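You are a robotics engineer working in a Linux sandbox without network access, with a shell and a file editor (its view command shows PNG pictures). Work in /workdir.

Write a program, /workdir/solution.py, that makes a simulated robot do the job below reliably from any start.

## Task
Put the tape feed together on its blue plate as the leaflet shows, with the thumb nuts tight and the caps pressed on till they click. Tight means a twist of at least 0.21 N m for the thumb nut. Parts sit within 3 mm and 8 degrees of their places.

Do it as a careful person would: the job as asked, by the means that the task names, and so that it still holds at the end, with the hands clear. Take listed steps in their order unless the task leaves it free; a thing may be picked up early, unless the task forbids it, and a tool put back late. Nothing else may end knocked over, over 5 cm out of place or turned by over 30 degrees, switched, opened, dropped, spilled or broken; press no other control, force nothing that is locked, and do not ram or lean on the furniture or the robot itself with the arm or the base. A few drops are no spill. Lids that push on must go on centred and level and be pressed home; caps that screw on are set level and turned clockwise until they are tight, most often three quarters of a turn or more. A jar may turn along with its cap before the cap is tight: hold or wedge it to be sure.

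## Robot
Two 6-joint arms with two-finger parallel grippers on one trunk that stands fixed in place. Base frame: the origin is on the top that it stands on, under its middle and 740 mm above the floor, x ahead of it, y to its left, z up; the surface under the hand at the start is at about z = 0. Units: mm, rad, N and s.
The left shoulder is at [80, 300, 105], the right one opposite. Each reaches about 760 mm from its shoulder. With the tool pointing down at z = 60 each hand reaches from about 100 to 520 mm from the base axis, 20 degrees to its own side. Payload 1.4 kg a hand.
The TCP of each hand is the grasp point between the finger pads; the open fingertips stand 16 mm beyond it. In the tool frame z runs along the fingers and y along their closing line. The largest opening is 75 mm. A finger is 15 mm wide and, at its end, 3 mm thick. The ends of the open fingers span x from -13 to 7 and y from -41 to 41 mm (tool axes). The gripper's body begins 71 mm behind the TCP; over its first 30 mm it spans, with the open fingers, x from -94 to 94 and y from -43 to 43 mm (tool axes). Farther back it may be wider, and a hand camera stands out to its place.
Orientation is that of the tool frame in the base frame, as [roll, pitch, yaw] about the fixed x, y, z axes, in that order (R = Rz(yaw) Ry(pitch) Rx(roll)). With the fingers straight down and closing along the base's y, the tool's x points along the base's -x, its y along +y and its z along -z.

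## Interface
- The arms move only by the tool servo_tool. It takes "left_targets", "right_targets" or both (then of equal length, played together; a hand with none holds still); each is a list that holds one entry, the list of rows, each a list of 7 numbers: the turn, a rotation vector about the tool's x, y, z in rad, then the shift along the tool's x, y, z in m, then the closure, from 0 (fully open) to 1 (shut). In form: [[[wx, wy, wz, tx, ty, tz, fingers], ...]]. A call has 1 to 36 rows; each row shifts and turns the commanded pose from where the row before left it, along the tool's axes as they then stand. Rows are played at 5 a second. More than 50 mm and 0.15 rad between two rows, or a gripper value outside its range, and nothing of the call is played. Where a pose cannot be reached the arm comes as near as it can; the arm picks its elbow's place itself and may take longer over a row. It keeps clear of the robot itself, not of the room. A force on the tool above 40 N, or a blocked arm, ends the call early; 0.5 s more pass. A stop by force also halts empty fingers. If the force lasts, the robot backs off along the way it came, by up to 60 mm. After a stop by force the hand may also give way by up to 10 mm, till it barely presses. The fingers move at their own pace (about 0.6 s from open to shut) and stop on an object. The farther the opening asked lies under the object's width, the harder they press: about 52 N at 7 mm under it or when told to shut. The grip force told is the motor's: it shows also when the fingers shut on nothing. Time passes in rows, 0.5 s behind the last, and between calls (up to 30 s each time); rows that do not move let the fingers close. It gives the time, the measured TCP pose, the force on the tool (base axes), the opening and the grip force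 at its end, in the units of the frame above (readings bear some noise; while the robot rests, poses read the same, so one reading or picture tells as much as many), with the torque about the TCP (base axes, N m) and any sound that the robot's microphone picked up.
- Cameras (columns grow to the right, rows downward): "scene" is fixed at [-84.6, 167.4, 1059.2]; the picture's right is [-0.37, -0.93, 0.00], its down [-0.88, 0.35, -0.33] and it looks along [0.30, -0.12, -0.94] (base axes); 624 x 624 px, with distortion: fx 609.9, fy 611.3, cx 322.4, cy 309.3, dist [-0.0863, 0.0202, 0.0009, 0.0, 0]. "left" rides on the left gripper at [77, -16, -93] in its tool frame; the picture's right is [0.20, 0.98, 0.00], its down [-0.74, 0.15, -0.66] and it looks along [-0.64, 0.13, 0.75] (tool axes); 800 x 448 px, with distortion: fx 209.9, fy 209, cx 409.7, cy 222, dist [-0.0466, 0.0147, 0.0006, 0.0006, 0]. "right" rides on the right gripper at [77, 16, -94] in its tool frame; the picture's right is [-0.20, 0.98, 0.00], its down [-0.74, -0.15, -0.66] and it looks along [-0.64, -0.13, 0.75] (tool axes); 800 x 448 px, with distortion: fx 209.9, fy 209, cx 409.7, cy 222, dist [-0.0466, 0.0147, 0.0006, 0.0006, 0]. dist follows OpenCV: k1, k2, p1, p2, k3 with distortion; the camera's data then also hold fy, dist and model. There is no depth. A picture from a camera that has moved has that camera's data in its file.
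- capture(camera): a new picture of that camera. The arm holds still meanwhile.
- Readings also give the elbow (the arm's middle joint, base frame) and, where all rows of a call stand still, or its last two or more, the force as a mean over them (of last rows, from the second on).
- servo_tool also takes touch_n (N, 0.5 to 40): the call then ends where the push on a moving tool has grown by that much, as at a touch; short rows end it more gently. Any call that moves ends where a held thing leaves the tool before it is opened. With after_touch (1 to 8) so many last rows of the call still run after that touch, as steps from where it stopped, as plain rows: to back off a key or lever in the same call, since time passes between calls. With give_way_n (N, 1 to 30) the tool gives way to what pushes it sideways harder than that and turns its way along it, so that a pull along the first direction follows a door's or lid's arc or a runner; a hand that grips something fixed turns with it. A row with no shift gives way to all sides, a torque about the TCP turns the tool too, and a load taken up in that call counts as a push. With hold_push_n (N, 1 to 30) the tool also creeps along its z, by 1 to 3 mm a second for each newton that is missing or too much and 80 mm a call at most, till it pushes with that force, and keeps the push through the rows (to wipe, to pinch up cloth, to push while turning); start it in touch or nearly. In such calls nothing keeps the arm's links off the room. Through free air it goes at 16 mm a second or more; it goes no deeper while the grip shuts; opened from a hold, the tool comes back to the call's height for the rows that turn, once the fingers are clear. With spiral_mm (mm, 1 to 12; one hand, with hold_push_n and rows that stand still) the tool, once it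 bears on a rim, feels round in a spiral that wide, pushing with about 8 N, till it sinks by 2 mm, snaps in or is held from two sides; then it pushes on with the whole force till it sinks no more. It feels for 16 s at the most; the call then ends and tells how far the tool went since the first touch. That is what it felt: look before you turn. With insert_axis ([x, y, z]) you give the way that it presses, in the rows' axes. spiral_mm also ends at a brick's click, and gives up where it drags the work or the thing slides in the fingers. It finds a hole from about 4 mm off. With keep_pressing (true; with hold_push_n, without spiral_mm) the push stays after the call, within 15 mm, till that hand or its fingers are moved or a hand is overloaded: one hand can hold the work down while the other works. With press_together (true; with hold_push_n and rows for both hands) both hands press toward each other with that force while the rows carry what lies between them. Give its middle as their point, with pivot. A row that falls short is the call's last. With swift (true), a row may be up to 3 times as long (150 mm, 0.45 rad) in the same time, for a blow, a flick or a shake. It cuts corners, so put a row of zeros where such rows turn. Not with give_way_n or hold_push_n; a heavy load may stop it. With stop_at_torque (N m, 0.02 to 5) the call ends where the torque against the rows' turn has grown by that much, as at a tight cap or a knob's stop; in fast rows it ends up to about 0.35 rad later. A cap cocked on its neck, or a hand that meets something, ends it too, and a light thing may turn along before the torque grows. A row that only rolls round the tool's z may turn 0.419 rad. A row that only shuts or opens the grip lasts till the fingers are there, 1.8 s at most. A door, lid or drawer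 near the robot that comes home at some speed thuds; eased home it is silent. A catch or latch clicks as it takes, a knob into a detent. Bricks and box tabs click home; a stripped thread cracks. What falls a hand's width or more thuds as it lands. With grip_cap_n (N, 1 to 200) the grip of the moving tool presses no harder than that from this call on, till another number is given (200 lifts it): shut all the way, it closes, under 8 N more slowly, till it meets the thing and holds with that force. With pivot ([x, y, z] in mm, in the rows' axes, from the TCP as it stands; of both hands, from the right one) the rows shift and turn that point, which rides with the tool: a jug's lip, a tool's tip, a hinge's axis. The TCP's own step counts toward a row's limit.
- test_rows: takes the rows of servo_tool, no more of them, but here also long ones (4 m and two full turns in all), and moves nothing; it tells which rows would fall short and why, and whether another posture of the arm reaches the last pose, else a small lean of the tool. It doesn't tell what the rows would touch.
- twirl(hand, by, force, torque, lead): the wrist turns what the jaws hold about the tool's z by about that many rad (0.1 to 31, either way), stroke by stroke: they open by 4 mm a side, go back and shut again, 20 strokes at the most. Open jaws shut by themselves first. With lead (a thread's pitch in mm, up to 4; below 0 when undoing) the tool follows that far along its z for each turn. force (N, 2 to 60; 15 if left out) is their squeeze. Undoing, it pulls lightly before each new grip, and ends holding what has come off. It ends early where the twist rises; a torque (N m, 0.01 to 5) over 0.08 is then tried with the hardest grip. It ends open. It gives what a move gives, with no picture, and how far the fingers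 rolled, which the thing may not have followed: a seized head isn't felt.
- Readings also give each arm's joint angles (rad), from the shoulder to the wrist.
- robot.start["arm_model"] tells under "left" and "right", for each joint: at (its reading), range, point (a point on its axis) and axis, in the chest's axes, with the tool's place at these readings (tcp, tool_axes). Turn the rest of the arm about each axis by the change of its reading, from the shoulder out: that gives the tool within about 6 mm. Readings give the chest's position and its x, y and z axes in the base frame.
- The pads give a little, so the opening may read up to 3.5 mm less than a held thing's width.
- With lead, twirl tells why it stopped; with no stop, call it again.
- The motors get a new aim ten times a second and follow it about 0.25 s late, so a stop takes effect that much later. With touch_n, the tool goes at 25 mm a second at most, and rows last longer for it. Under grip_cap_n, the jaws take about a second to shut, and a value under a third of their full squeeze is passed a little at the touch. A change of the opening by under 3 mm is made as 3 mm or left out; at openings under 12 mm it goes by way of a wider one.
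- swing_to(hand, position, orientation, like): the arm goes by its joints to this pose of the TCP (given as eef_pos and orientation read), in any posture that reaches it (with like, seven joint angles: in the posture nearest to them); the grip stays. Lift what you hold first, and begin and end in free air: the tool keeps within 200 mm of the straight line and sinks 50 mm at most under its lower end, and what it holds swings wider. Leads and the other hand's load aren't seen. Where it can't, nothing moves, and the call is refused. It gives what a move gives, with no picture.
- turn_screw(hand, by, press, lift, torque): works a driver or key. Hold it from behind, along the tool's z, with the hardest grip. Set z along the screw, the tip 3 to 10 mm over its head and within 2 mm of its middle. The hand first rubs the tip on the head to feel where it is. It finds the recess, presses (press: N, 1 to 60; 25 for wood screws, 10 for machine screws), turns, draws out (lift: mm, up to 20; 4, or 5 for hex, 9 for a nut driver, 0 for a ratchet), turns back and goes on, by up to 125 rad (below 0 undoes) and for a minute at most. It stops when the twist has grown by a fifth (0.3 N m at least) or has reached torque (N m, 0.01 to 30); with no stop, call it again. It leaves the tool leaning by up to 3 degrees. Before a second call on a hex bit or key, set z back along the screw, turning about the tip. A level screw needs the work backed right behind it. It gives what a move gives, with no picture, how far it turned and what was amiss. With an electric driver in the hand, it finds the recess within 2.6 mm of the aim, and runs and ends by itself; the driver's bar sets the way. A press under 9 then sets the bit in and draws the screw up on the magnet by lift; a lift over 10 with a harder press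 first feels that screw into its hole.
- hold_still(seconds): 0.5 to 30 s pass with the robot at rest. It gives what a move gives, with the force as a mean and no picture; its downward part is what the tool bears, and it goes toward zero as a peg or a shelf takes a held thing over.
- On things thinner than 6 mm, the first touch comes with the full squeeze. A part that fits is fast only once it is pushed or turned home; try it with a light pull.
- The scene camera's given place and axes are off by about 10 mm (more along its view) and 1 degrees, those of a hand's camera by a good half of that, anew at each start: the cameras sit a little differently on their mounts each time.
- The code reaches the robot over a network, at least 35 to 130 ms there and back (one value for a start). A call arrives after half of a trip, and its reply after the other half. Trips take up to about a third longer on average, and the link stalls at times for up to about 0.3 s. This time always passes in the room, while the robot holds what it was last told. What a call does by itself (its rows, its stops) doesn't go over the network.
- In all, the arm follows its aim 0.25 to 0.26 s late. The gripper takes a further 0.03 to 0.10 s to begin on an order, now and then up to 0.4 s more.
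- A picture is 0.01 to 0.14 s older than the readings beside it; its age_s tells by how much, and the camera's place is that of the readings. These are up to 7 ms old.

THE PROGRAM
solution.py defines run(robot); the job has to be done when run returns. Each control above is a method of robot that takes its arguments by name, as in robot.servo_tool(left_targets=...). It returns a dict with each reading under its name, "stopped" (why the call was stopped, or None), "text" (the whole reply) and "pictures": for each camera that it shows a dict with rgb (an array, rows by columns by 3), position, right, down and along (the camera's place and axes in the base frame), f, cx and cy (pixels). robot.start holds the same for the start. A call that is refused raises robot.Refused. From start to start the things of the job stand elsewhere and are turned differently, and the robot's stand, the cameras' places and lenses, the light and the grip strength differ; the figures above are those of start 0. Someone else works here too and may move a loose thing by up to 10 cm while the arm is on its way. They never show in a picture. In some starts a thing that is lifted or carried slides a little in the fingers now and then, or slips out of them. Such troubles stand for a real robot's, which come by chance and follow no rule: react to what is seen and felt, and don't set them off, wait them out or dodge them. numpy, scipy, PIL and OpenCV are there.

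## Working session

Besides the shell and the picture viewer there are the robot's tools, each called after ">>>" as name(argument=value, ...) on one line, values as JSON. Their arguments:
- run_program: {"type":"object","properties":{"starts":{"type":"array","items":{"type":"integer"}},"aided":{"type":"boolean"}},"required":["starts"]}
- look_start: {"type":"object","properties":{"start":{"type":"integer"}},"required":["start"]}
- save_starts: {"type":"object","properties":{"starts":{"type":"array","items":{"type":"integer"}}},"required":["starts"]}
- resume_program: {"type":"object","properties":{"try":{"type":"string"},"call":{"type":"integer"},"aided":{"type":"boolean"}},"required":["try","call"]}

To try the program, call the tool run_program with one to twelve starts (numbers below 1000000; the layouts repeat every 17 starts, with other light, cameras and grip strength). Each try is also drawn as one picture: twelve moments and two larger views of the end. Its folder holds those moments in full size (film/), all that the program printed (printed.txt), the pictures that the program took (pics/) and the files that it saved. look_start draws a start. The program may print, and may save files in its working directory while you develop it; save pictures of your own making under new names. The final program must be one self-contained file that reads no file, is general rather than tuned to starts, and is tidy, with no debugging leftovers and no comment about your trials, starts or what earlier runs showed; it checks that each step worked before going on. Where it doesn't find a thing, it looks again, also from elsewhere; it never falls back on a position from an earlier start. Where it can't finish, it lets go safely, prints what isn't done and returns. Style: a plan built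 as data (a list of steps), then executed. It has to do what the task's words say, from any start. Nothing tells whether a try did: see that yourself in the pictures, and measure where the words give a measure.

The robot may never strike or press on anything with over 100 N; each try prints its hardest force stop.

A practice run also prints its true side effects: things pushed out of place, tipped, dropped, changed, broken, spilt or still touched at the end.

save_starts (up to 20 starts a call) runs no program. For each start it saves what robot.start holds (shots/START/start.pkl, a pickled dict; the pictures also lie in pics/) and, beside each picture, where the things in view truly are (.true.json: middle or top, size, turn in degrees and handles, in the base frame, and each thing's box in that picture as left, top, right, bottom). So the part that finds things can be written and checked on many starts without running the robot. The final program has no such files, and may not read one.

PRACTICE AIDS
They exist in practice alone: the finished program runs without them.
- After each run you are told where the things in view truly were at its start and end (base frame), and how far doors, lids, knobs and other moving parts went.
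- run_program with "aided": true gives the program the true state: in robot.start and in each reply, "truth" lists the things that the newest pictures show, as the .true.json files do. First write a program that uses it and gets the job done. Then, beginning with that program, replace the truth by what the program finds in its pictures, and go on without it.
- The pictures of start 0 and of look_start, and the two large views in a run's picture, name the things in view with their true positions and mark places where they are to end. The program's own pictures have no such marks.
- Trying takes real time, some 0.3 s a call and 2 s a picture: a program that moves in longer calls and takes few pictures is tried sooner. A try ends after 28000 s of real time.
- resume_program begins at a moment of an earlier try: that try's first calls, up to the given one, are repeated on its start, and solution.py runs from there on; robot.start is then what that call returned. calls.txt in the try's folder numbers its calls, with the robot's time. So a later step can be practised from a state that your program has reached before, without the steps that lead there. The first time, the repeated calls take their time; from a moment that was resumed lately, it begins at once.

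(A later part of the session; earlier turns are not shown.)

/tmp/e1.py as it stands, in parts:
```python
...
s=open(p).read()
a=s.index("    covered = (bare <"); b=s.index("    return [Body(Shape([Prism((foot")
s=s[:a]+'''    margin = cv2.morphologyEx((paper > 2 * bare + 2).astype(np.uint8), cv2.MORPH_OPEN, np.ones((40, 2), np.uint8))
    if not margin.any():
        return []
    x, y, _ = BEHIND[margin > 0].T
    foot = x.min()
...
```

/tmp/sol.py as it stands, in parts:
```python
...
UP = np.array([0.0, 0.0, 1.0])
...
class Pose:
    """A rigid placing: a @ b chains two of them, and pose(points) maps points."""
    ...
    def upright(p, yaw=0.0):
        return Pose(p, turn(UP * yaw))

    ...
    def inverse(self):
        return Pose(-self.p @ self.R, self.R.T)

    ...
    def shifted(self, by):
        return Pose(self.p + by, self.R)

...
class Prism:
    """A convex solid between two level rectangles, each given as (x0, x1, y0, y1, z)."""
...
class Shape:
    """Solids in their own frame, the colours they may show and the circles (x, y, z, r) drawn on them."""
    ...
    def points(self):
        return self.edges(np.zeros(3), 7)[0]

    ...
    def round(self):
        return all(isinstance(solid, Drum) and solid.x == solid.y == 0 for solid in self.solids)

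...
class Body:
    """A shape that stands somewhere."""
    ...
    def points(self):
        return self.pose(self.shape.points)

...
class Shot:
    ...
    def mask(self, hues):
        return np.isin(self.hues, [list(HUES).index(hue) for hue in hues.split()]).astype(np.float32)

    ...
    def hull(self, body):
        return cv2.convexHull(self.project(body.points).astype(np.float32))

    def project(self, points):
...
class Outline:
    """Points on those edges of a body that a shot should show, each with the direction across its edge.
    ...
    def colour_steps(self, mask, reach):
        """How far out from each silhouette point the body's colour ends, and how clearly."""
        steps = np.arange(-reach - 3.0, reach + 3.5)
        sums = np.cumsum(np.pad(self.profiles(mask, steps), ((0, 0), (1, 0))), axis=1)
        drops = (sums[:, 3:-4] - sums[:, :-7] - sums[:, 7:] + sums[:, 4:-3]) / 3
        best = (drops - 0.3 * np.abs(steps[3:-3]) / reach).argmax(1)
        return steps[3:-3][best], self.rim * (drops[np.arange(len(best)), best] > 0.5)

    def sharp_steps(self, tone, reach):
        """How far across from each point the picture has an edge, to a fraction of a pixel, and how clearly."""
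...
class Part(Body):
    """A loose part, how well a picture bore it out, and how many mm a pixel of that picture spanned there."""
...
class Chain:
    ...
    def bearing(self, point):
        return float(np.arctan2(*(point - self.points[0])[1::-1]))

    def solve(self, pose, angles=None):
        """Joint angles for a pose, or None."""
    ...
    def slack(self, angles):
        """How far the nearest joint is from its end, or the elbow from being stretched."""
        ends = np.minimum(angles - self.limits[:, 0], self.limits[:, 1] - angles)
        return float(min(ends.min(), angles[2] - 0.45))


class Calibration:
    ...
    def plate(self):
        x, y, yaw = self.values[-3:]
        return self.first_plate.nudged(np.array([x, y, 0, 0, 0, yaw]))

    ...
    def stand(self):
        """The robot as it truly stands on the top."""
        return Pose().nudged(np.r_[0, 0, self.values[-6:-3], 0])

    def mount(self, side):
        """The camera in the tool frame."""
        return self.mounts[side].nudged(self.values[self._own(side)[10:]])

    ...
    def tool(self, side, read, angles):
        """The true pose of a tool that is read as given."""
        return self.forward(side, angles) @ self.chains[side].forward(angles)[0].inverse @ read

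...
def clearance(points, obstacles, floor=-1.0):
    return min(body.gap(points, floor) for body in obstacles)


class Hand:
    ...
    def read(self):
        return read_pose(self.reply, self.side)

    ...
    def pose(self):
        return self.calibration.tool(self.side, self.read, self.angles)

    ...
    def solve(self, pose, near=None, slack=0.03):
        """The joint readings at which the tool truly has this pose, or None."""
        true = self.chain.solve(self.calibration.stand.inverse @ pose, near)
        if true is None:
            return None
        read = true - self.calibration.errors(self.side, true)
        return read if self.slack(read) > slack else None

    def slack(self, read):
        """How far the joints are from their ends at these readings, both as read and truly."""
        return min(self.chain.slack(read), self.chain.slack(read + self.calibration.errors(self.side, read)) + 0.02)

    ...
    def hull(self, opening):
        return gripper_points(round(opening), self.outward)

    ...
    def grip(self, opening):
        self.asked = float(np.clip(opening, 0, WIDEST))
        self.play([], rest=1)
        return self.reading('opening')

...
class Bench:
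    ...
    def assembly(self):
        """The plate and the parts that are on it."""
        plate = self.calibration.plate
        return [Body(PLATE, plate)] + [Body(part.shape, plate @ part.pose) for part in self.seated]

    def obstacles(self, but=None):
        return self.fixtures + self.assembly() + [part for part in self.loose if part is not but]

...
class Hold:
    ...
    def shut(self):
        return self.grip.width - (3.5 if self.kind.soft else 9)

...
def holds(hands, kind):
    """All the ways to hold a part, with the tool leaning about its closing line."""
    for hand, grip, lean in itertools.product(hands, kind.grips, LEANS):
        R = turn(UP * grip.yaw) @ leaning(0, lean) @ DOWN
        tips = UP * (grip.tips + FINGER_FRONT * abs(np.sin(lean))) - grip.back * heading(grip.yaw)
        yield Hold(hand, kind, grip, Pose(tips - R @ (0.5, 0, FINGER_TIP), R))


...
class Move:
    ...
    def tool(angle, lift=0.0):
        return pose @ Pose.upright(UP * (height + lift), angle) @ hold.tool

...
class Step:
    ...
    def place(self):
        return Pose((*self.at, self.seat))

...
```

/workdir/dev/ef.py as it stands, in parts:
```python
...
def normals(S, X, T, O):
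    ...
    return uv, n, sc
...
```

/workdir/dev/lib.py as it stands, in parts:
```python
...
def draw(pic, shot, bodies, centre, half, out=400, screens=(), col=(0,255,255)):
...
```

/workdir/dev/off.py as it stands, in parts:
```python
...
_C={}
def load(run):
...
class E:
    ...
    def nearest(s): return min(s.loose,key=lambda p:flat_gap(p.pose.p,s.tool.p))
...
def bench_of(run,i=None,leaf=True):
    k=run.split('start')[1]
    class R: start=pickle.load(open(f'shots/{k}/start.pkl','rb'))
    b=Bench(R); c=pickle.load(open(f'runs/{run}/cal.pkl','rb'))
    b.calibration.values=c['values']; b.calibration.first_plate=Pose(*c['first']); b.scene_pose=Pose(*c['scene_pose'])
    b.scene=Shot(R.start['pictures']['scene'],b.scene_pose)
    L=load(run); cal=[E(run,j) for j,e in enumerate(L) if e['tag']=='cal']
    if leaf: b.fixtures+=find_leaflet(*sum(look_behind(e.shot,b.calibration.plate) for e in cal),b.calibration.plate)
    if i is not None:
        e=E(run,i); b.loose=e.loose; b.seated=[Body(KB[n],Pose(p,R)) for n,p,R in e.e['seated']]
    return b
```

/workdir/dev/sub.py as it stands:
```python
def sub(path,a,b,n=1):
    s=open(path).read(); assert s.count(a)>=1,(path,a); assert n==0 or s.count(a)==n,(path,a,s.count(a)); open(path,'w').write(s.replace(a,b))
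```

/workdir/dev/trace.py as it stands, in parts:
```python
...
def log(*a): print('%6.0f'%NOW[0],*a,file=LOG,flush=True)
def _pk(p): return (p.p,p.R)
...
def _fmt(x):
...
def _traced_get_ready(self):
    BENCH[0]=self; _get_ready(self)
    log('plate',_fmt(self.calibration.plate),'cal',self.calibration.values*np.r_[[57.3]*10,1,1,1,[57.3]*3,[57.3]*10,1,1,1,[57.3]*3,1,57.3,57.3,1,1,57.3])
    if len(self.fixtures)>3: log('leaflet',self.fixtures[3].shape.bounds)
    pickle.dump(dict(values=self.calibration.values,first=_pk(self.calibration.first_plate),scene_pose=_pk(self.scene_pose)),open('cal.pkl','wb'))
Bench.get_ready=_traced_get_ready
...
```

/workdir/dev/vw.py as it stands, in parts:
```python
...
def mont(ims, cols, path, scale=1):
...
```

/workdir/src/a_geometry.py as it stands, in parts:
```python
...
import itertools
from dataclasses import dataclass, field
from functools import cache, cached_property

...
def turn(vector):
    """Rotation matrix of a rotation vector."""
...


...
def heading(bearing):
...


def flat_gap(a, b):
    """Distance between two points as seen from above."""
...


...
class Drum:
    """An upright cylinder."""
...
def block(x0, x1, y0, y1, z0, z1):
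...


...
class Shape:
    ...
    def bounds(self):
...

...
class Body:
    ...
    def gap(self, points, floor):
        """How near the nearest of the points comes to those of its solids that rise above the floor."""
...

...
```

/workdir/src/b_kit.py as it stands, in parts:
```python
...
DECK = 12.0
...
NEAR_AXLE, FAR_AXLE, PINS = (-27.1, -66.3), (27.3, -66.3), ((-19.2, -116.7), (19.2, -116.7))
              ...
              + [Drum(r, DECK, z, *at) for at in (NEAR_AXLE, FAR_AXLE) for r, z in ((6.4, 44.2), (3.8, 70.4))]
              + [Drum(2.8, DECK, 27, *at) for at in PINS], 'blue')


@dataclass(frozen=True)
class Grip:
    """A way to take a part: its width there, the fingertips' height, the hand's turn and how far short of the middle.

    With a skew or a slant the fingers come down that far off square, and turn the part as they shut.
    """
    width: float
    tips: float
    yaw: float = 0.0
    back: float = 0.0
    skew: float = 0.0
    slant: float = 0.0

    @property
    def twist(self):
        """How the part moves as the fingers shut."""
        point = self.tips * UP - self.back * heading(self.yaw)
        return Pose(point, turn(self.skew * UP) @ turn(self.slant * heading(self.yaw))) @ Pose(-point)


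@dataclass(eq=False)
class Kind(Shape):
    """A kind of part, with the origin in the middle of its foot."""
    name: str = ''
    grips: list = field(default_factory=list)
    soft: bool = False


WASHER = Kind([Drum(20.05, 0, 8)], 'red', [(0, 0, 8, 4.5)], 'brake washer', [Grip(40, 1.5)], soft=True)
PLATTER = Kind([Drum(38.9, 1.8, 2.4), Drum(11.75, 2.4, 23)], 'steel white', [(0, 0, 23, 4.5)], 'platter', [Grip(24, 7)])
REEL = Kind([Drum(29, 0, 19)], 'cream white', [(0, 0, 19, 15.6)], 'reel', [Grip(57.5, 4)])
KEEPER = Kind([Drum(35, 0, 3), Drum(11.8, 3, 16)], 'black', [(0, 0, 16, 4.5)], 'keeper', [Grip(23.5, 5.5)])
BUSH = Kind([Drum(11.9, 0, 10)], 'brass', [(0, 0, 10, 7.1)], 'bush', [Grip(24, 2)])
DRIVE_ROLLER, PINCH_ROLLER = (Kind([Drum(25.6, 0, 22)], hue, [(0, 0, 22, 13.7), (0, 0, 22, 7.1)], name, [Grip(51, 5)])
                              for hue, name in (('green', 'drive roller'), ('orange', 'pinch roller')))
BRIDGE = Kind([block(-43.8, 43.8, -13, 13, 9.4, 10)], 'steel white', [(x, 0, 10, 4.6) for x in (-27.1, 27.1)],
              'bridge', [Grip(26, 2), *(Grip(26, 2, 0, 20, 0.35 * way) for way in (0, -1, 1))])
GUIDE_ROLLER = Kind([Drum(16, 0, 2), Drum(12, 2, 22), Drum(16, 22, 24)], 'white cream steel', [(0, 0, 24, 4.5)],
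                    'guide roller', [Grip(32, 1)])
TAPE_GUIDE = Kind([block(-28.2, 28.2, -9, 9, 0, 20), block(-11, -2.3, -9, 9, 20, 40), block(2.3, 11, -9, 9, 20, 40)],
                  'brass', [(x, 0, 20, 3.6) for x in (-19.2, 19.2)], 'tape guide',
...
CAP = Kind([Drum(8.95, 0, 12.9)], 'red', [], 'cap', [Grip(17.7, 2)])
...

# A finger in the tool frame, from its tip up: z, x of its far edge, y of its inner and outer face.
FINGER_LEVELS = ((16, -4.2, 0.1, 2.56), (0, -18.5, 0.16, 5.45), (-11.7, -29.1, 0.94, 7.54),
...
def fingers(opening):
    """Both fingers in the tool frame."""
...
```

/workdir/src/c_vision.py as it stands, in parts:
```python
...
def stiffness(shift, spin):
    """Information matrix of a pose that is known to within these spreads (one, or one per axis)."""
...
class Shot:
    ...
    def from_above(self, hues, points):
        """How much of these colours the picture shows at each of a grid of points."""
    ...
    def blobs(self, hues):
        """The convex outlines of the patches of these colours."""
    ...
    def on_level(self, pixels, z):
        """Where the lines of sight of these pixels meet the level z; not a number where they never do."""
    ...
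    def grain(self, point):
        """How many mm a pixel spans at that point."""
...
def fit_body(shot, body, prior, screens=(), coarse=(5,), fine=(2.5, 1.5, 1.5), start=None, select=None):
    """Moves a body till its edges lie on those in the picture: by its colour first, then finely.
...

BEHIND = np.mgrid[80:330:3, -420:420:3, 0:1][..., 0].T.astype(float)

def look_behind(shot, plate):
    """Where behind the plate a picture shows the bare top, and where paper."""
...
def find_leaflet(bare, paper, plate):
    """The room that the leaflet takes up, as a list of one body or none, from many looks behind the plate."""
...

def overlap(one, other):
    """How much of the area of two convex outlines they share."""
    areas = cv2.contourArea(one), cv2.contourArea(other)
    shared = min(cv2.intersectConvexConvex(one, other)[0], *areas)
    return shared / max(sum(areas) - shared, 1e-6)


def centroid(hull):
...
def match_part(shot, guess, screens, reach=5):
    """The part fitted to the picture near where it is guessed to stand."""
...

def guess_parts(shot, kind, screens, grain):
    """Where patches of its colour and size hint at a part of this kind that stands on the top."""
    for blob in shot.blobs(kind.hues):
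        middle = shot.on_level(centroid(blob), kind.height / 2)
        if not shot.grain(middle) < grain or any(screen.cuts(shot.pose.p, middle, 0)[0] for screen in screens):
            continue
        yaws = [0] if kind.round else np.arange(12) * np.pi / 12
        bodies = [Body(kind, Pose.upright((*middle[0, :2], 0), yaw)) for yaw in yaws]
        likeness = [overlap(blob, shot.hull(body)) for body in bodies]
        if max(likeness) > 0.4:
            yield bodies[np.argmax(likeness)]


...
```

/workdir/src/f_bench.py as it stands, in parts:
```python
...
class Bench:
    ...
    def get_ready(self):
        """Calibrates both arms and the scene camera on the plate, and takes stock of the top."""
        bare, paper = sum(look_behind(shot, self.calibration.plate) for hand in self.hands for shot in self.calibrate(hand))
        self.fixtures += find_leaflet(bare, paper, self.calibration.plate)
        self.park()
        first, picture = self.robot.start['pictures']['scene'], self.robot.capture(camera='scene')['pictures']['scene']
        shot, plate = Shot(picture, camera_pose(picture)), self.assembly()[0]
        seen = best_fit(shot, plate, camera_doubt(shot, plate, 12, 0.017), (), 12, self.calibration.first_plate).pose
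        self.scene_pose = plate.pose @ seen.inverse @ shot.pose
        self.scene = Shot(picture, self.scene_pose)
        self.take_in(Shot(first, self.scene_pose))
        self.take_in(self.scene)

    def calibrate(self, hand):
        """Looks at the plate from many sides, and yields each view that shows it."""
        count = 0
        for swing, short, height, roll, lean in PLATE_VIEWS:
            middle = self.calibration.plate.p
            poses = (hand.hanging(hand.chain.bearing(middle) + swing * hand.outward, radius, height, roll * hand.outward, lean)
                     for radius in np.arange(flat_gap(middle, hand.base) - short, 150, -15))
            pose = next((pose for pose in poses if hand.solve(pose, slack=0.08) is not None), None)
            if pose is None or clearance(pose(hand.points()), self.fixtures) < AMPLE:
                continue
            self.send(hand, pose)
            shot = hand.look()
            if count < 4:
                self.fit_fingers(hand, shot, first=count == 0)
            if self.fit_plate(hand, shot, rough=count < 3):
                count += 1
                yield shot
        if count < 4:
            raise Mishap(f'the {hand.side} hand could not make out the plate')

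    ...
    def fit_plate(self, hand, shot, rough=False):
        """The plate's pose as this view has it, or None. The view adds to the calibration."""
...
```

View /workdir/v/a.png

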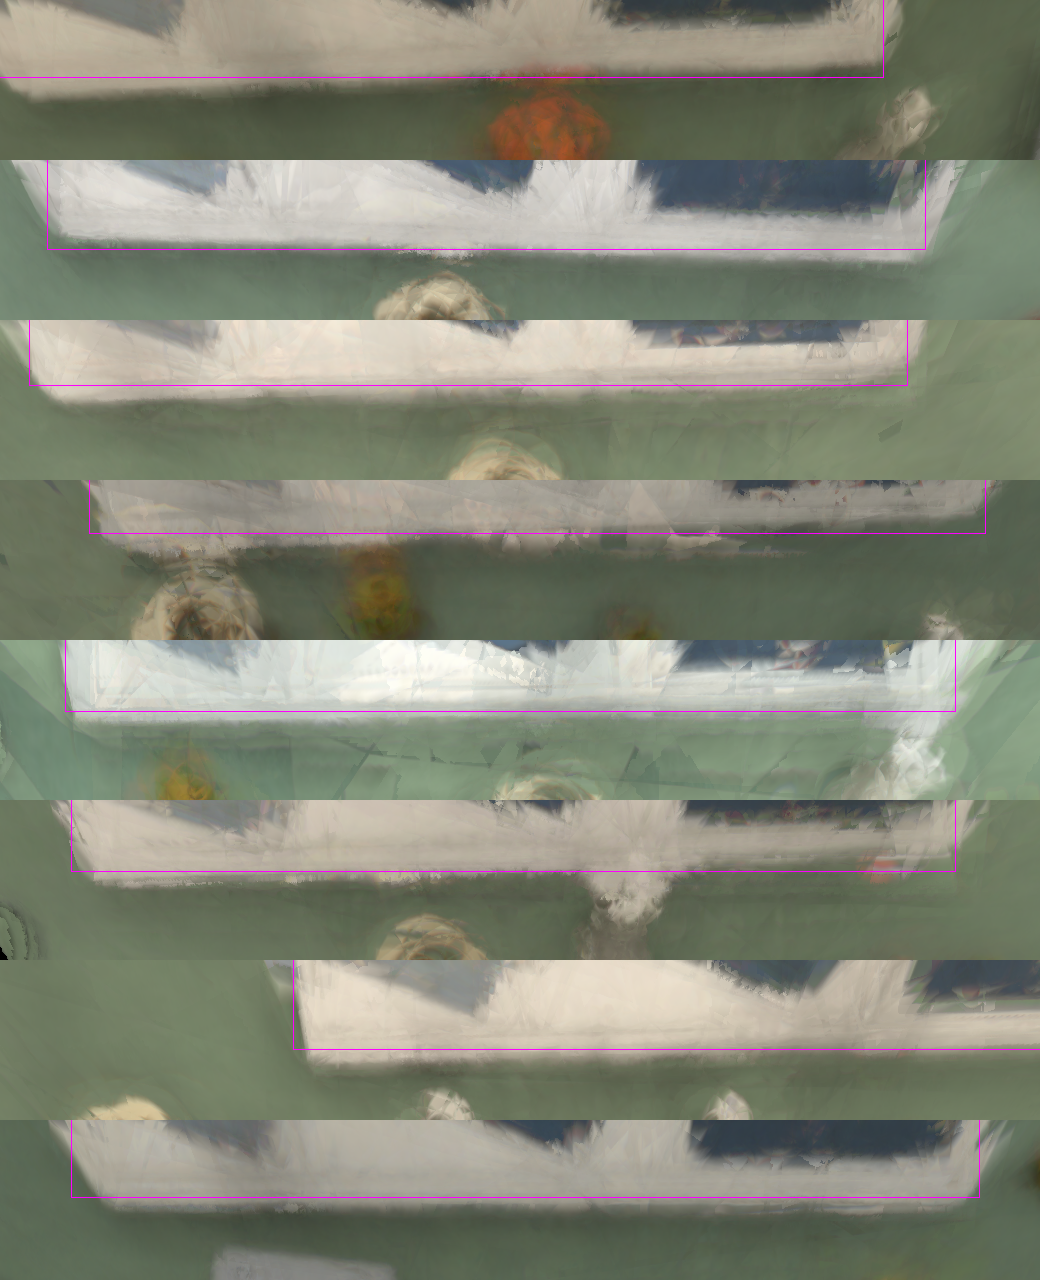

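```bash
cd /workdir; cat > dev/t30.py <<'E'
from off import *
import off
from scipy.optimize import least_squares
ims=[]
for run in ['020_start10','021_start6','023_start14','023_start2']:
    b=bench_of(run); L=load(run); lf=b.fixtures[3]; (x0,y0,_),(x1,y1,_)=lf.shape.solids[0].corners[0,[0,2]]
    cal=[E(run,j) for j,e in enumerate(L) if e['tag']=='cal']
    for e in cal:
        e.shot.pose=b.calibration.tool(e.e['side'],Pose(*e.e['read']),e.e['angles'])@b.calibration.mount(e.e['side'])
    v=np.array([x0-7,(y0+y1)/2,0,210,0,0.5]) # x,y,yaw,half,z0,slope
    def body(v): return Body(Shape([Prism((0,.5,-v[3],v[3],v[4]),(v[5]*262,v[5]*262+.5,-v[3],v[3],v[4]+262))],'cream white'),b.calibration.plate@Pose.upright((v[0],v[1],0),v[2]))
    def world(v,u): return body(v).pose(np.c_[u[:,1]*v[5],u[:,0]*v[3],v[4]+u[:,1]])
    for reach in (20,12,8,5,3,2):
        obs=[]
        for e in cal:
            B=body(v); o=Outline(e.shot,B,[e.fingers]+b.assembly())
            if len(o.points)<5: continue
            d,tr=o.colour_steps(e.shot.mask('cream white steel'),reach) if reach>4 else o.sharp_steps(e.shot.tone,reach)
            m=(tr>.3)&o.rim&(o.points[:,2]<150); u=np.c_[o.points[:,1]/v[3],o.points[:,2]-v[4]]
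            obs.append((e.shot,u[m],(o.pixels+o.normals*d[:,None])[m],o.normals[m]))
        res=lambda v: np.concatenate([((s.project(world(v,u))-t)*n).sum(1) for s,u,t,n in obs])
        v=least_squares(res,v,loss='cauchy',f_scale=reach/5,x_scale=[1,1,.005,1,1,.01]).x
    print(run,v.round(3).tolist(),'was',x0,y0,y1,'res',np.median(abs(res(v))),'plate yaw %.3f'%b.calibration.plate.yaw, body(v).pose.p)
    p=pickle.load(open('shots/%s/start.pkl'%run.split('start')[1],'rb'))['pictures']['scene']
    ims.append(cv2.flip(draw(p,b.scene,[body(v)],body(v).pose((60,0,110)),190,450,col=(255,0,255)),-1))
    e=cal[-2]; ims.append(draw(e.pic,e.shot,[body(v)],body(v).pose((0,-100,40)),230,450,col=(255,0,255)))
    off._C.clear()
mont(ims,4,'v/a.png')
E
python dev/t30.py
```

```text
020_start10 [183.194, 34.227, 0.031, 212.002, 5.602, 0.563] was 191.0 -182.0 260.0 res 0.4015340724028749 plate yaw -0.001 [545.58  56.16   0.  ]
021_start6 [182.277, 11.74, 0.0, 212.26, 5.278, 0.593] was 197.0 -194.0 245.0 res 0.40039955260081306 plate yaw -0.027 [541.15 -29.99   0.  ]
023_start14 [178.07, 1.388, 0.0, 211.148, 6.526, 0.583] was 194.0 -218.0 227.0 res 0.4192717547193726 plate yaw -0.013 [ 543.9  -187.46    0.  ]
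023_start2 [174.639, -109.4, 0.022, 211.501, 5.408, 0.58] was 185.0 -329.0 113.0 res 0.43260475145850136 plate yaw -0.009 [ 534.31 -191.54    0.  ]
```

View /workdir/v/a.png

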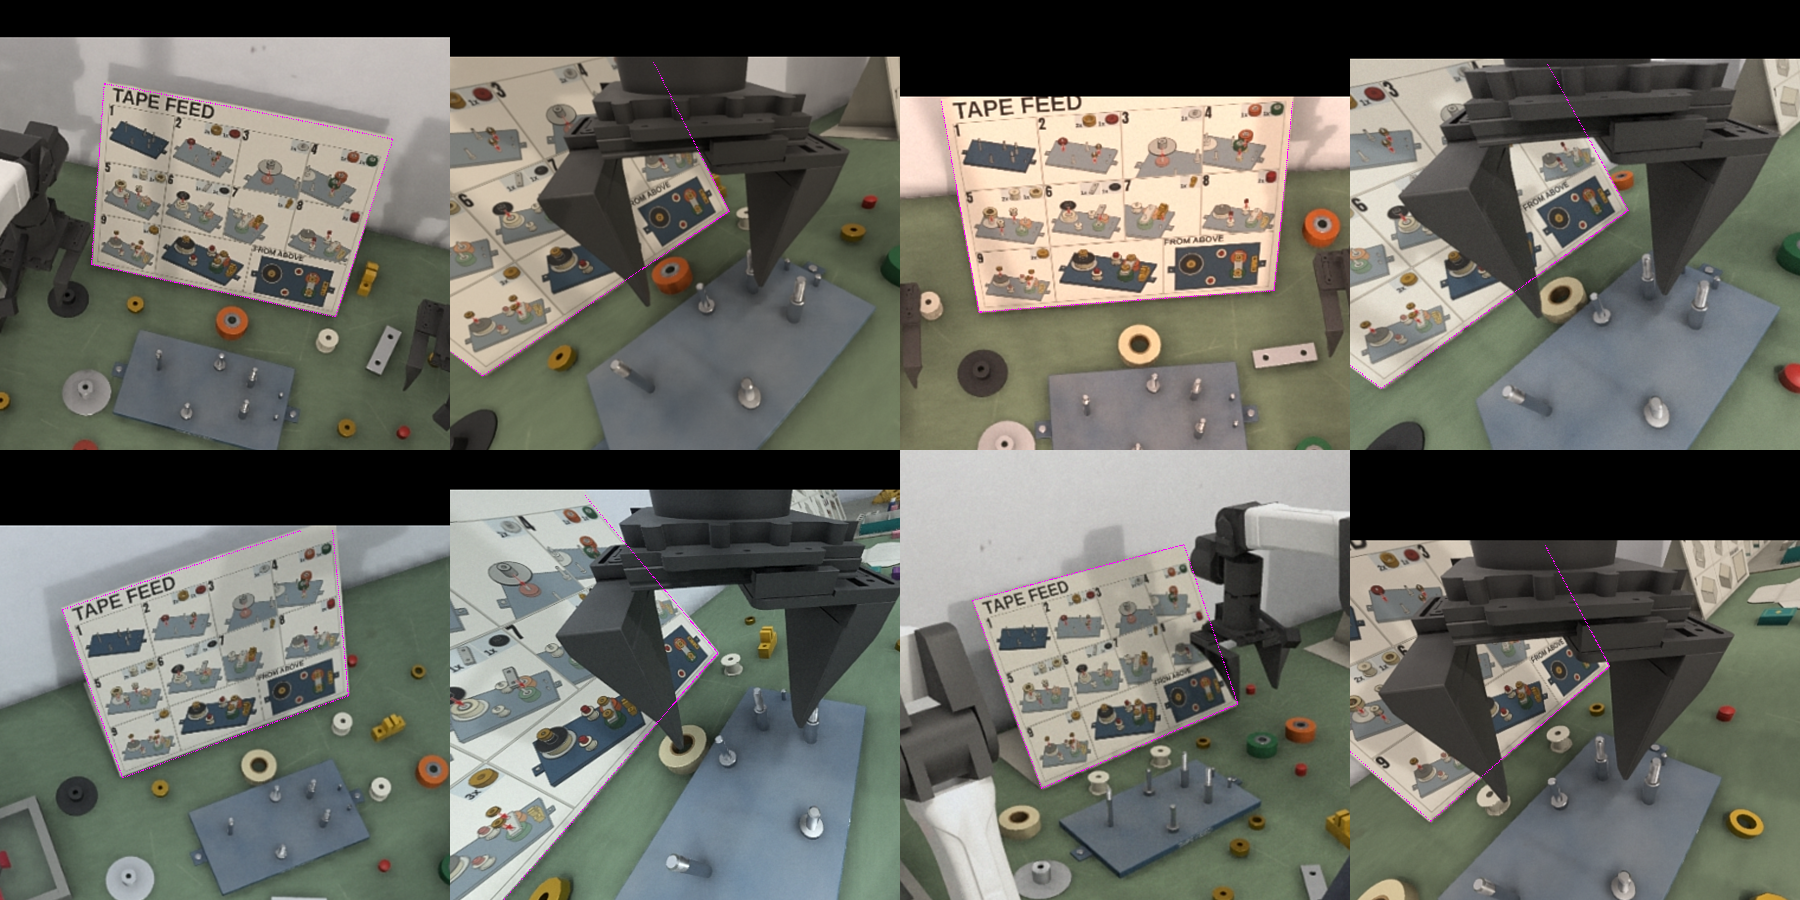

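```bash
cd /workdir; python - <<'E'
import sys,re; sys.path.insert(0,'dev')
from sub import sub
s=open('src/c_vision.py').read()
a=s.index('BEHIND = '); b=s.index('def overlap(')
s=s[:a]+'''def find_leaflet(views):
    """The leaflet's pose, or None, from shots and their screens that are given in the plate's frame."""
    behind = np.mgrid[80:330:3, -420:420:3, 0:1][..., 0].T.astype(float)
    bare, paper = (sum(shot.from_above(hues, behind) for shot, _ in views) for hues in ('top', SHEET.hues))
    margin = cv2.morphologyEx((paper > 2 * bare + 2).astype(np.uint8), cv2.MORPH_OPEN, np.ones((40, 2), np.uint8))
    if not margin.any():
        return None
    x, y, _ = behind[margin > 0].T
    y = y[x < x.min() + 30]
    pose, prior = Pose((x.min() - 12, (y.min() + y.max()) / 2, 0)), stiffness([6, 10, 0.05], [3e-4, 3e-4, 0.03])
    for shot, screens in views:
        fit = fit_body(shot, Body(SHEET, pose), prior, screens, (16, 8, 4), select=lambda points: points[:, 2] < 150)
        if fit.support > 0.6:
            pose, prior = fit.pose, prior + fit.information / 100
    return pose


'''+s[b:]
open('src/c_vision.py','w').write(s)
sub('src/b_kit.py','''for at in PINS], 'blue')
''','''for at in PINS], 'blue')
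# The leaflet's face, and the room that it takes up together with its stand.
SHEET = Shape([Prism((0, 0.5, -211.5, 211.5, 5.5), (151, 151.5, -211.5, 211.5, 268))], 'cream white')
LEAFLET = Shape([Prism((-3, 200, -211.5, 211.5, 0), (151, 200, -211.5, 211.5, 268))])
''')
sub('src/f_bench.py','''        bare, paper = sum(look_behind(shot, self.calibration.plate) for hand in self.hands for shot in self.calibrate(hand))
        self.fixtures += find_leaflet(bare, paper, self.calibration.plate)
''','''        leaflet = find_leaflet([view for hand in self.hands for view in self.calibrate(hand)])
        if leaflet:
            self.fixtures.append(Body(LEAFLET, self.calibration.plate @ leaflet))
''')
sub('src/f_bench.py','''and yields each view that shows it."""''','''and yields each shot of it, with its screens, in the plate's frame."""''')
sub('src/f_bench.py','''            if self.fit_plate(hand, shot, rough=count < 3):
                count += 1
                yield shot
''','''            plate = self.fit_plate(hand, shot, rough=count < 3)
            if plate:
                count, shot.pose = count + 1, plate.inverse @ shot.pose
                yield shot, [Body(screen.shape, plate.inverse @ screen.pose) for screen in hand.screens()]
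''')
sub('dev/off.py','''    if leaf: b.fixtures+=find_leaflet(*sum(look_behind(e.shot,b.calibration.plate) for e in cal),b.calibration.plate)
''','''    if leaf:
        views=[]
        for e in cal:
            tool=b.calibration.tool(e.e['side'],Pose(*e.e['read']),e.e['angles']); back=b.calibration.plate.inverse
            e.shot.pose=back@tool@b.calibration.mount(e.e['side']); views.append((e.shot,[Body(e.fingers.shape,back@tool)]))
        b.leaflet=find_leaflet(views); b.fixtures.append(Body(LEAFLET,b.calibration.plate@b.leaflet))
''')
sub('dev/trace.py',"log('leaflet',self.fixtures[3].shape.bounds)","log('leaflet',_fmt(self.calibration.plate.inverse@self.fixtures[3].pose))")
sub('dev/trace.py',"dict(values=self.calibration.values,","dict(leaflet=_pk(self.fixtures[-1].pose),values=self.calibration.values,")
E
cat > dev/t27.py <<'E'
from off import *
import off
for run in [os.path.basename(d) for d in sorted(glob.glob('runs/02[013]_*'))]:
    b=bench_of(run); print(run,b.leaflet.p,'%.3f'%b.leaflet.yaw,'world',b.fixtures[3].pose.p[:2],'%.3f'%b.fixtures[3].pose.yaw); off._C.clear()
E
python dev/t27.py
```

```text
020_start10 [183.51  34.96   0.08] 0.031 world [545.89  56.89] 0.030
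020_start11 [174.72  17.03   0.22] -0.034 world [535.39 -60.5 ] -0.034
020_start12 [168.28  25.26  -0.04] -0.035 world [481.27  41.33] -0.042
020_start4 [185.61 -80.     0.13] 0.025 world [ 488.92 -120.72] -0.010
021_start1 [180.27   0.49   0.1 ] -0.000 world [541.19  92.92] 0.043
021_start2 [ 174.08 -107.93    0.03] 0.017 world [ 533.36 -189.85] 0.009
021_start5 [169.6    2.09  -0.05] -0.027 world [531.31  37.91] 0.009
021_start6 [181.66  12.37   0.06] -0.002 world [540.55 -29.34] -0.030
023_start13 [184.51 -25.9    0.22] 0.010 world [551.62 -30.57] -0.034
023_start14 [179.62   0.99   0.18] -0.009 world [ 545.45 -187.87] -0.022
023_start15 [179.14   1.11   0.37] -0.003 world [536.34   9.01] -0.026
023_start16 [178.12  -9.47   0.11] -0.006 world [ 539.55 -102.69] -0.033
023_start2 [ 174.49 -107.76    0.06] 0.016 world [ 534.18 -189.9 ] 0.007
023_start7 [179.37  -0.27   0.04] 0.002 world [536.58  68.72] -0.000
023_start8 [178.42   1.73   0.02] -0.006 world [535.95  49.85] 0.047
023_start9 [177.08 -12.99   0.13] -0.009 world [545.61   0.7 ] -0.022
```

```bash
cd /workdir; cat > dev/t26.py <<'E'
from off import *
b=bench_of('023_start14',-1)
part=Part(CAP,Pose((601,-427,0)),1,1); b.loose.append(part); hand=b.hands[1]
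print(b.fixtures[3].pose.inverse(part.pose.p), b.calibration.plate.p)
for slant,tips,extra,hover in ((0,2,12,52),(0,2,12,25),(.2,5,12,52),(-.2,5,12,52),(.2,5,12,25),(-.2,5,12,25),(.3,6.5,12,52),(-.3,6.5,12,52),(.3,6.5,12,25),(-.3,6.5,12,25)):
  K=Kind(CAP.solids,'red',[],'cap',[Grip(17.7,tips,slant=slant)]); out=[]
  for hold in holds([hand],K):
    for roll in np.arange(-7,8)*0.27:
        pose=Pose.upright(part.pose.p,hand.chain.bearing(part.pose.p)-hold.tool.yaw+roll)@hold.grip.twist; tool=pose@hold.tool
        top=hand.solve(tool.shifted(UP*hover)); bot=hand.solve(tool)
        if top is None or bot is None: continue
        sw=np.vstack([tool(hand.hull(17.7+extra))+UP*u for u in np.linspace(0,hover,4)])
        out.append((round(clearance(sw,b.obstacles(part),floor=2),1),round(hold.lean,2),round(roll,2),round(min(hand.slack(top),hand.slack(bot)),2),round(sw[:,2].min(),1)))
  print(slant,hover,[tuple(map(float,o)) for o in sorted(out)[::-1][:4]])
E
python dev/t26.py; grep -h "cap middle" -o runs/023_start14/*.txt | head -1; grep "take_in" runs/023_start14/log.txt | grep -o "cap [0-9]*,-4[0-9]* [0-9.]*"
```

```text
[  60.83 -237.84   -0.3 ] [ 365.83 -186.6     0.  ]
0 52 [(-2.1, 0.7, 0.81, 0.46, 2.3), (-8.2, 0.7, 0.54, 0.71, 2.3), (-8.6, 0.6, 0.81, 0.21, 2.3), (-11.8, 0.7, 0.27, 0.83, 2.3)]
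0 25 [(1.0, 0.7, 1.08, 0.1, 2.3), (-2.1, 0.7, 0.81, 0.57, 2.3), (-8.2, 0.7, 0.54, 0.79, 2.3), (-8.6, 0.6, 0.81, 0.37, 2.3)]
0.2 52 [(4.9, 0.7, 0.27, 0.71, 1.8), (4.3, 0.6, 0.27, 0.46, 1.8), (3.4, 0.7, 0.54, 0.43, 1.8), (0.1, 0.55, -1.89, 0.38, 2.7)]
-0.2 52 [(-0.3, 0.7, 1.35, 0.11, 1.8), (-0.3, 0.6, 1.35, 0.06, 1.8), (-1.6, 0.7, 1.08, 0.59, 1.8), (-5.4, 0.6, 1.08, 0.48, 1.8)]
0.2 25 [(4.9, 0.7, 0.27, 0.79, 1.8), (4.3, 0.6, 0.27, 0.57, 1.8), (3.6, 0.48, 0.27, 0.14, 1.7), (3.4, 0.7, 0.54, 0.54, 1.8)]
-0.2 25 [(-0.3, 0.7, 1.35, 0.3, 1.8), (-0.3, 0.6, 1.35, 0.27, 1.8), (-1.6, 0.7, 1.08, 0.68, 1.8), (-5.4, 0.6, 1.08, 0.59, 1.8)]
0.3 52 [(5.2, 0.7, 0.27, 0.65, 1.6), (5.2, 0.6, 0.27, 0.36, 1.6), (3.5, 0.7, 0.54, 0.24, 1.6), (2.4, 0.48, 0.0, 0.26, 1.5)]
-0.3 52 [(-0.6, 0.6, 1.35, 0.47, 1.6), (-0.7, 0.7, 1.35, 0.48, 1.6), (-3.8, 0.7, 1.08, 0.78, 1.6), (-7.1, 0.48, 1.62, 0.04, 1.5)]
0.3 25 [(5.2, 0.7, 0.27, 0.74, 1.6), (5.2, 0.6, 0.27, 0.49, 1.6), (3.5, 0.7, 0.54, 0.38, 1.6), (2.4, 0.48, 0.0, 0.41, 1.5)]
-0.3 25 [(-0.6, 0.6, 1.35, 0.58, 1.6), (-0.7, 0.7, 1.35, 0.59, 1.6), (-0.7, 0.6, 1.62, 0.13, 1.6), (-3.8, 0.7, 1.08, 0.86, 1.6)]
cap 603,-435 0.67
cap 603,-435 0.67
cap 594,-427 1.00
cap 596,-432 1.00
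cap 603,-435 0.67
cap 603,-435 0.67
```

```bash
cd /workdir; cp -r src old/src_ctx6a; python - <<'E'
import sys,re; sys.path.insert(0,'dev')
from sub import sub
# ---- geometry
sub('src/a_geometry.py','from dataclasses import dataclass, field\n','from contextlib import suppress\nfrom dataclasses import dataclass, field, replace\n')
sub('src/a_geometry.py','''@dataclass(eq=False)
class Shape:''','''class Tipped:
    """A solid that has been tipped over into a pose."""
    z1 = np.inf

    def __init__(self, solid, pose):
        self.solid, self.pose, self.back = solid, pose, pose.inverse

    def distance(self, points):
        return self.solid.distance(self.back(points))

    def cuts(self, eye, points, swell):
        return self.solid.cuts(self.back(eye), self.back(points), swell)

    def edges(self, eye, step):
        return [(self.pose(points), tangents @ self.back.R) for points, tangents in self.solid.edges(self.back(eye), step)]


@dataclass(eq=False)
class Shape:''')
# ---- kit
s=open('src/b_kit.py').read()
a=s.index('@dataclass(frozen=True)\nclass Grip'); b=s.index('# A finger in the tool frame')
s=s[:a]+'''@dataclass(frozen=True)
class Grip:
    """A way to take a part: its width there, the fingertips' height, the hand's turn and how far short of the middle.

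    With a skew or a slant the fingers come down that far off square, and turn the part as they shut.
    spare is how much wider than the part they are opened.
    """
    width: float
    tips: float
    yaw: float = 0.0
    back: float = 0.0
    skew: float = 0.0
    slant: float = 0.0
    spare: float = 24.0

    @property
    def twist(self):
        """How the part moves as the fingers shut."""
        point = self.tips * UP - self.back * heading(self.yaw)
        return Pose(point, turn(self.skew * UP) @ turn(self.slant * heading(self.yaw))) @ Pose(-point)


@dataclass(eq=False)
class Kind(Shape):
    """A kind of part, with the origin in the middle of its foot. One that lies on its side knows its upright kind."""
    name: str = ''
    grips: list = field(default_factory=list)
    soft: bool = False
    upright: 'Kind' = None

    @property
    def period(self):
        """The turn after which a part that is not round looks the same again."""
        return 2 * np.pi if self.upright else np.pi

    @property
    def makeshifts(self):
        """Grips that do for getting a part out of a tight or far place."""
        tight, reach = replace(self.grips[0], spare=12), self.bounds[1][0] - 9
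        if self.round or self.upright:
            return [tight] + [replace(tight, tips=tight.tips + 1.5 + tight.width / 12, slant=way * 0.22) for way in (-1, 1)]
        return [tight] + [replace(self.grips[0], back=min(reach, 25), skew=way * 0.33, slant=way * 0.22 * (tight.tips > 6))
                          for way in (0, -1, 1)]

    @cached_property
    def on_its_side(self):
        """This kind as it lies when it has tipped over about its last grip's closing line, with its top toward x."""
        grip = self.grips[-1]
        R = turn([0, np.pi / 2, 0]) @ turn(-grip.yaw * UP)
        pose = Pose((-min(self.height / 2 + 1, 11), 0, -(self.points @ R[2]).min()), R)
        return Kind([Tipped(solid, pose) for solid in self.solids], self.hues, [], self.name + ' on its side',
                    [Grip(grip.width, pose.p[2] - 7, yaw) for yaw in (0, np.pi)], self.soft, self)


WASHER = Kind([Drum(20.05, 0, 8)], 'red', [(0, 0, 8, 4.5)], 'brake washer', [Grip(40, 1.5)], soft=True)
PLATTER = Kind([Drum(38.9, 1.8, 2.4), Drum(11.75, 2.4, 23)], 'steel white', [(0, 0, 23, 4.5)], 'platter', [Grip(24, 7)])
REEL = Kind([Drum(29, 0, 19)], 'cream white', [(0, 0, 19, 15.6)], 'reel', [Grip(57.5, 4)])
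KEEPER = Kind([Drum(35, 0, 3), Drum(11.8, 3, 16)], 'black', [(0, 0, 16, 4.5)], 'keeper', [Grip(23.5, 5.5)])
BUSH = Kind([Drum(11.9, 0, 10)], 'brass', [(0, 0, 10, 7.1)], 'bush', [Grip(24, 2)])
DRIVE_ROLLER, PINCH_ROLLER = (Kind([Drum(25.6, 0, 22)], hue, [(0, 0, 22, 13.7), (0, 0, 22, 7.1)], name, [Grip(51, 5)])
                              for hue, name in (('green', 'drive roller'), ('orange', 'pinch roller')))
BRIDGE = Kind([block(-43.8, 43.8, -13, 13, 9.4, 10)], 'steel white', [(x, 0, 10, 4.6) for x in (-27.1, 27.1)],
              'bridge', [Grip(26, 2)])
GUIDE_ROLLER = Kind([Drum(16, 0, 2), Drum(12, 2, 22), Drum(16, 22, 24)], 'white cream steel', [(0, 0, 24, 4.5)],
                    'guide roller', [Grip(32, 1)])
TAPE_GUIDE = Kind([block(-28.2, 28.2, -9, 9, 0, 20), block(-11, -2.3, -9, 9, 20, 40), block(2.3, 11, -9, 9, 20, 40)],
                  'brass', [(x, 0, 20, 3.6) for x in (-19.2, 19.2)], 'tape guide', [Grip(18, 8), Grip(56.4, 5, np.pi / 2)])
NUT = Kind([Drum(7, 0, 4.8), Drum(13.5, 4.8, 15)], 'brass', [(0, 0, 15, 4.15)], 'thumb nut', [Grip(27.5, 5)])
CAP = Kind([Drum(8.95, 0, 12.9)], 'red', [], 'cap', [Grip(17.7, 2)])
KINDS = (WASHER, PLATTER, REEL, KEEPER, BUSH, DRIVE_ROLLER, PINCH_ROLLER, BRIDGE, GUIDE_ROLLER, TAPE_GUIDE, NUT, CAP)

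'''+s[b:]
open('src/b_kit.py','w').write(s)
# ---- vision
s=open('src/c_vision.py').read()
a=s.index('def guess_parts(')
s=s[:a]+'''def guess_parts(shot, kind, plate, screens, grain):
    """Where patches of its colour and size hint at a part of this kind that stands on the top or on the plate."""
    for blob in shot.blobs(kind.hues):
        level = DECK * (plate.gap(shot.on_level(centroid(blob), DECK + kind.height / 2) * (1, 1, 0), 0) <= 0)
        middle = shot.on_level(centroid(blob), level + kind.height / 2)
        if not shot.grain(middle) < grain or any(screen.cuts(shot.pose.p, middle, 0)[0] for screen in screens):
            continue
        guesses = []
        for yaw in [0] if kind.round else np.arange(0, kind.period, np.pi / 12):
            body = Body(kind, Pose.upright((*middle[0, :2], level), yaw))
            body.pose.p += (middle - shot.on_level(centroid(shot.hull(body)), middle[0, 2]))[0]
            guesses.append((overlap(blob, shot.hull(body)), body))
        guesses.sort(key=lambda guess: -guess[0])
        yield from (body for likeness, body in guesses[:4 if kind.upright else 1] if likeness > 0.4)


def find_parts(shot, kinds, plate, screens, grain, expected):
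    """The loose parts that a picture shows, as far off as a pixel spans less than the grain."""
    matches = [match_part(shot, part, screens, 20) for part in expected]
    matches += [match_part(shot, guess, screens) for kind in kinds for guess in guess_parts(shot, kind, plate, screens, grain)]
    found = []
    for part in sorted(matches, key=lambda part: -part.score):
        if part.score > 0.4 and all(flat_gap(part.middle, other.middle) > 17 for other in found):
            found.append(part)
    return found


'''
open('src/c_vision.py','w').write(s)
E
cat > dev/t27.py <<'E'
from off import *
ims=[]
for run in ('023_start16','023_start2','023_start9'):
    L=load(run)
    for i in [j for j,x in enumerate(L) if x['tag']=='12:pick_up'][:2]:
        e=E(run,i); p=e.nearest(); f=match_part(e.shot,p,[e.fingers],20)
        ims.append(draw(e.pic,e.shot,[f],f.middle,25,300,[e.fingers]))
    i=[j for j,x in enumerate(L) if x['tag']=='9:pick_up'][0]; e=E(run,i); p=e.nearest(); ims.append(draw(e.pic,e.shot,[],p.middle,85,300,[e.fingers]))
    i=[j for j,x in enumerate(L) if x['tag']=='9:thread_on'][0]; e=E(run,i); ims.append(draw(e.pic,e.shot,[],e.load.middle,125,300,[e.fingers]))
mont(ims,4,'v/a.png')
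E
python dev/t27.py
```

```text
(no output)
```

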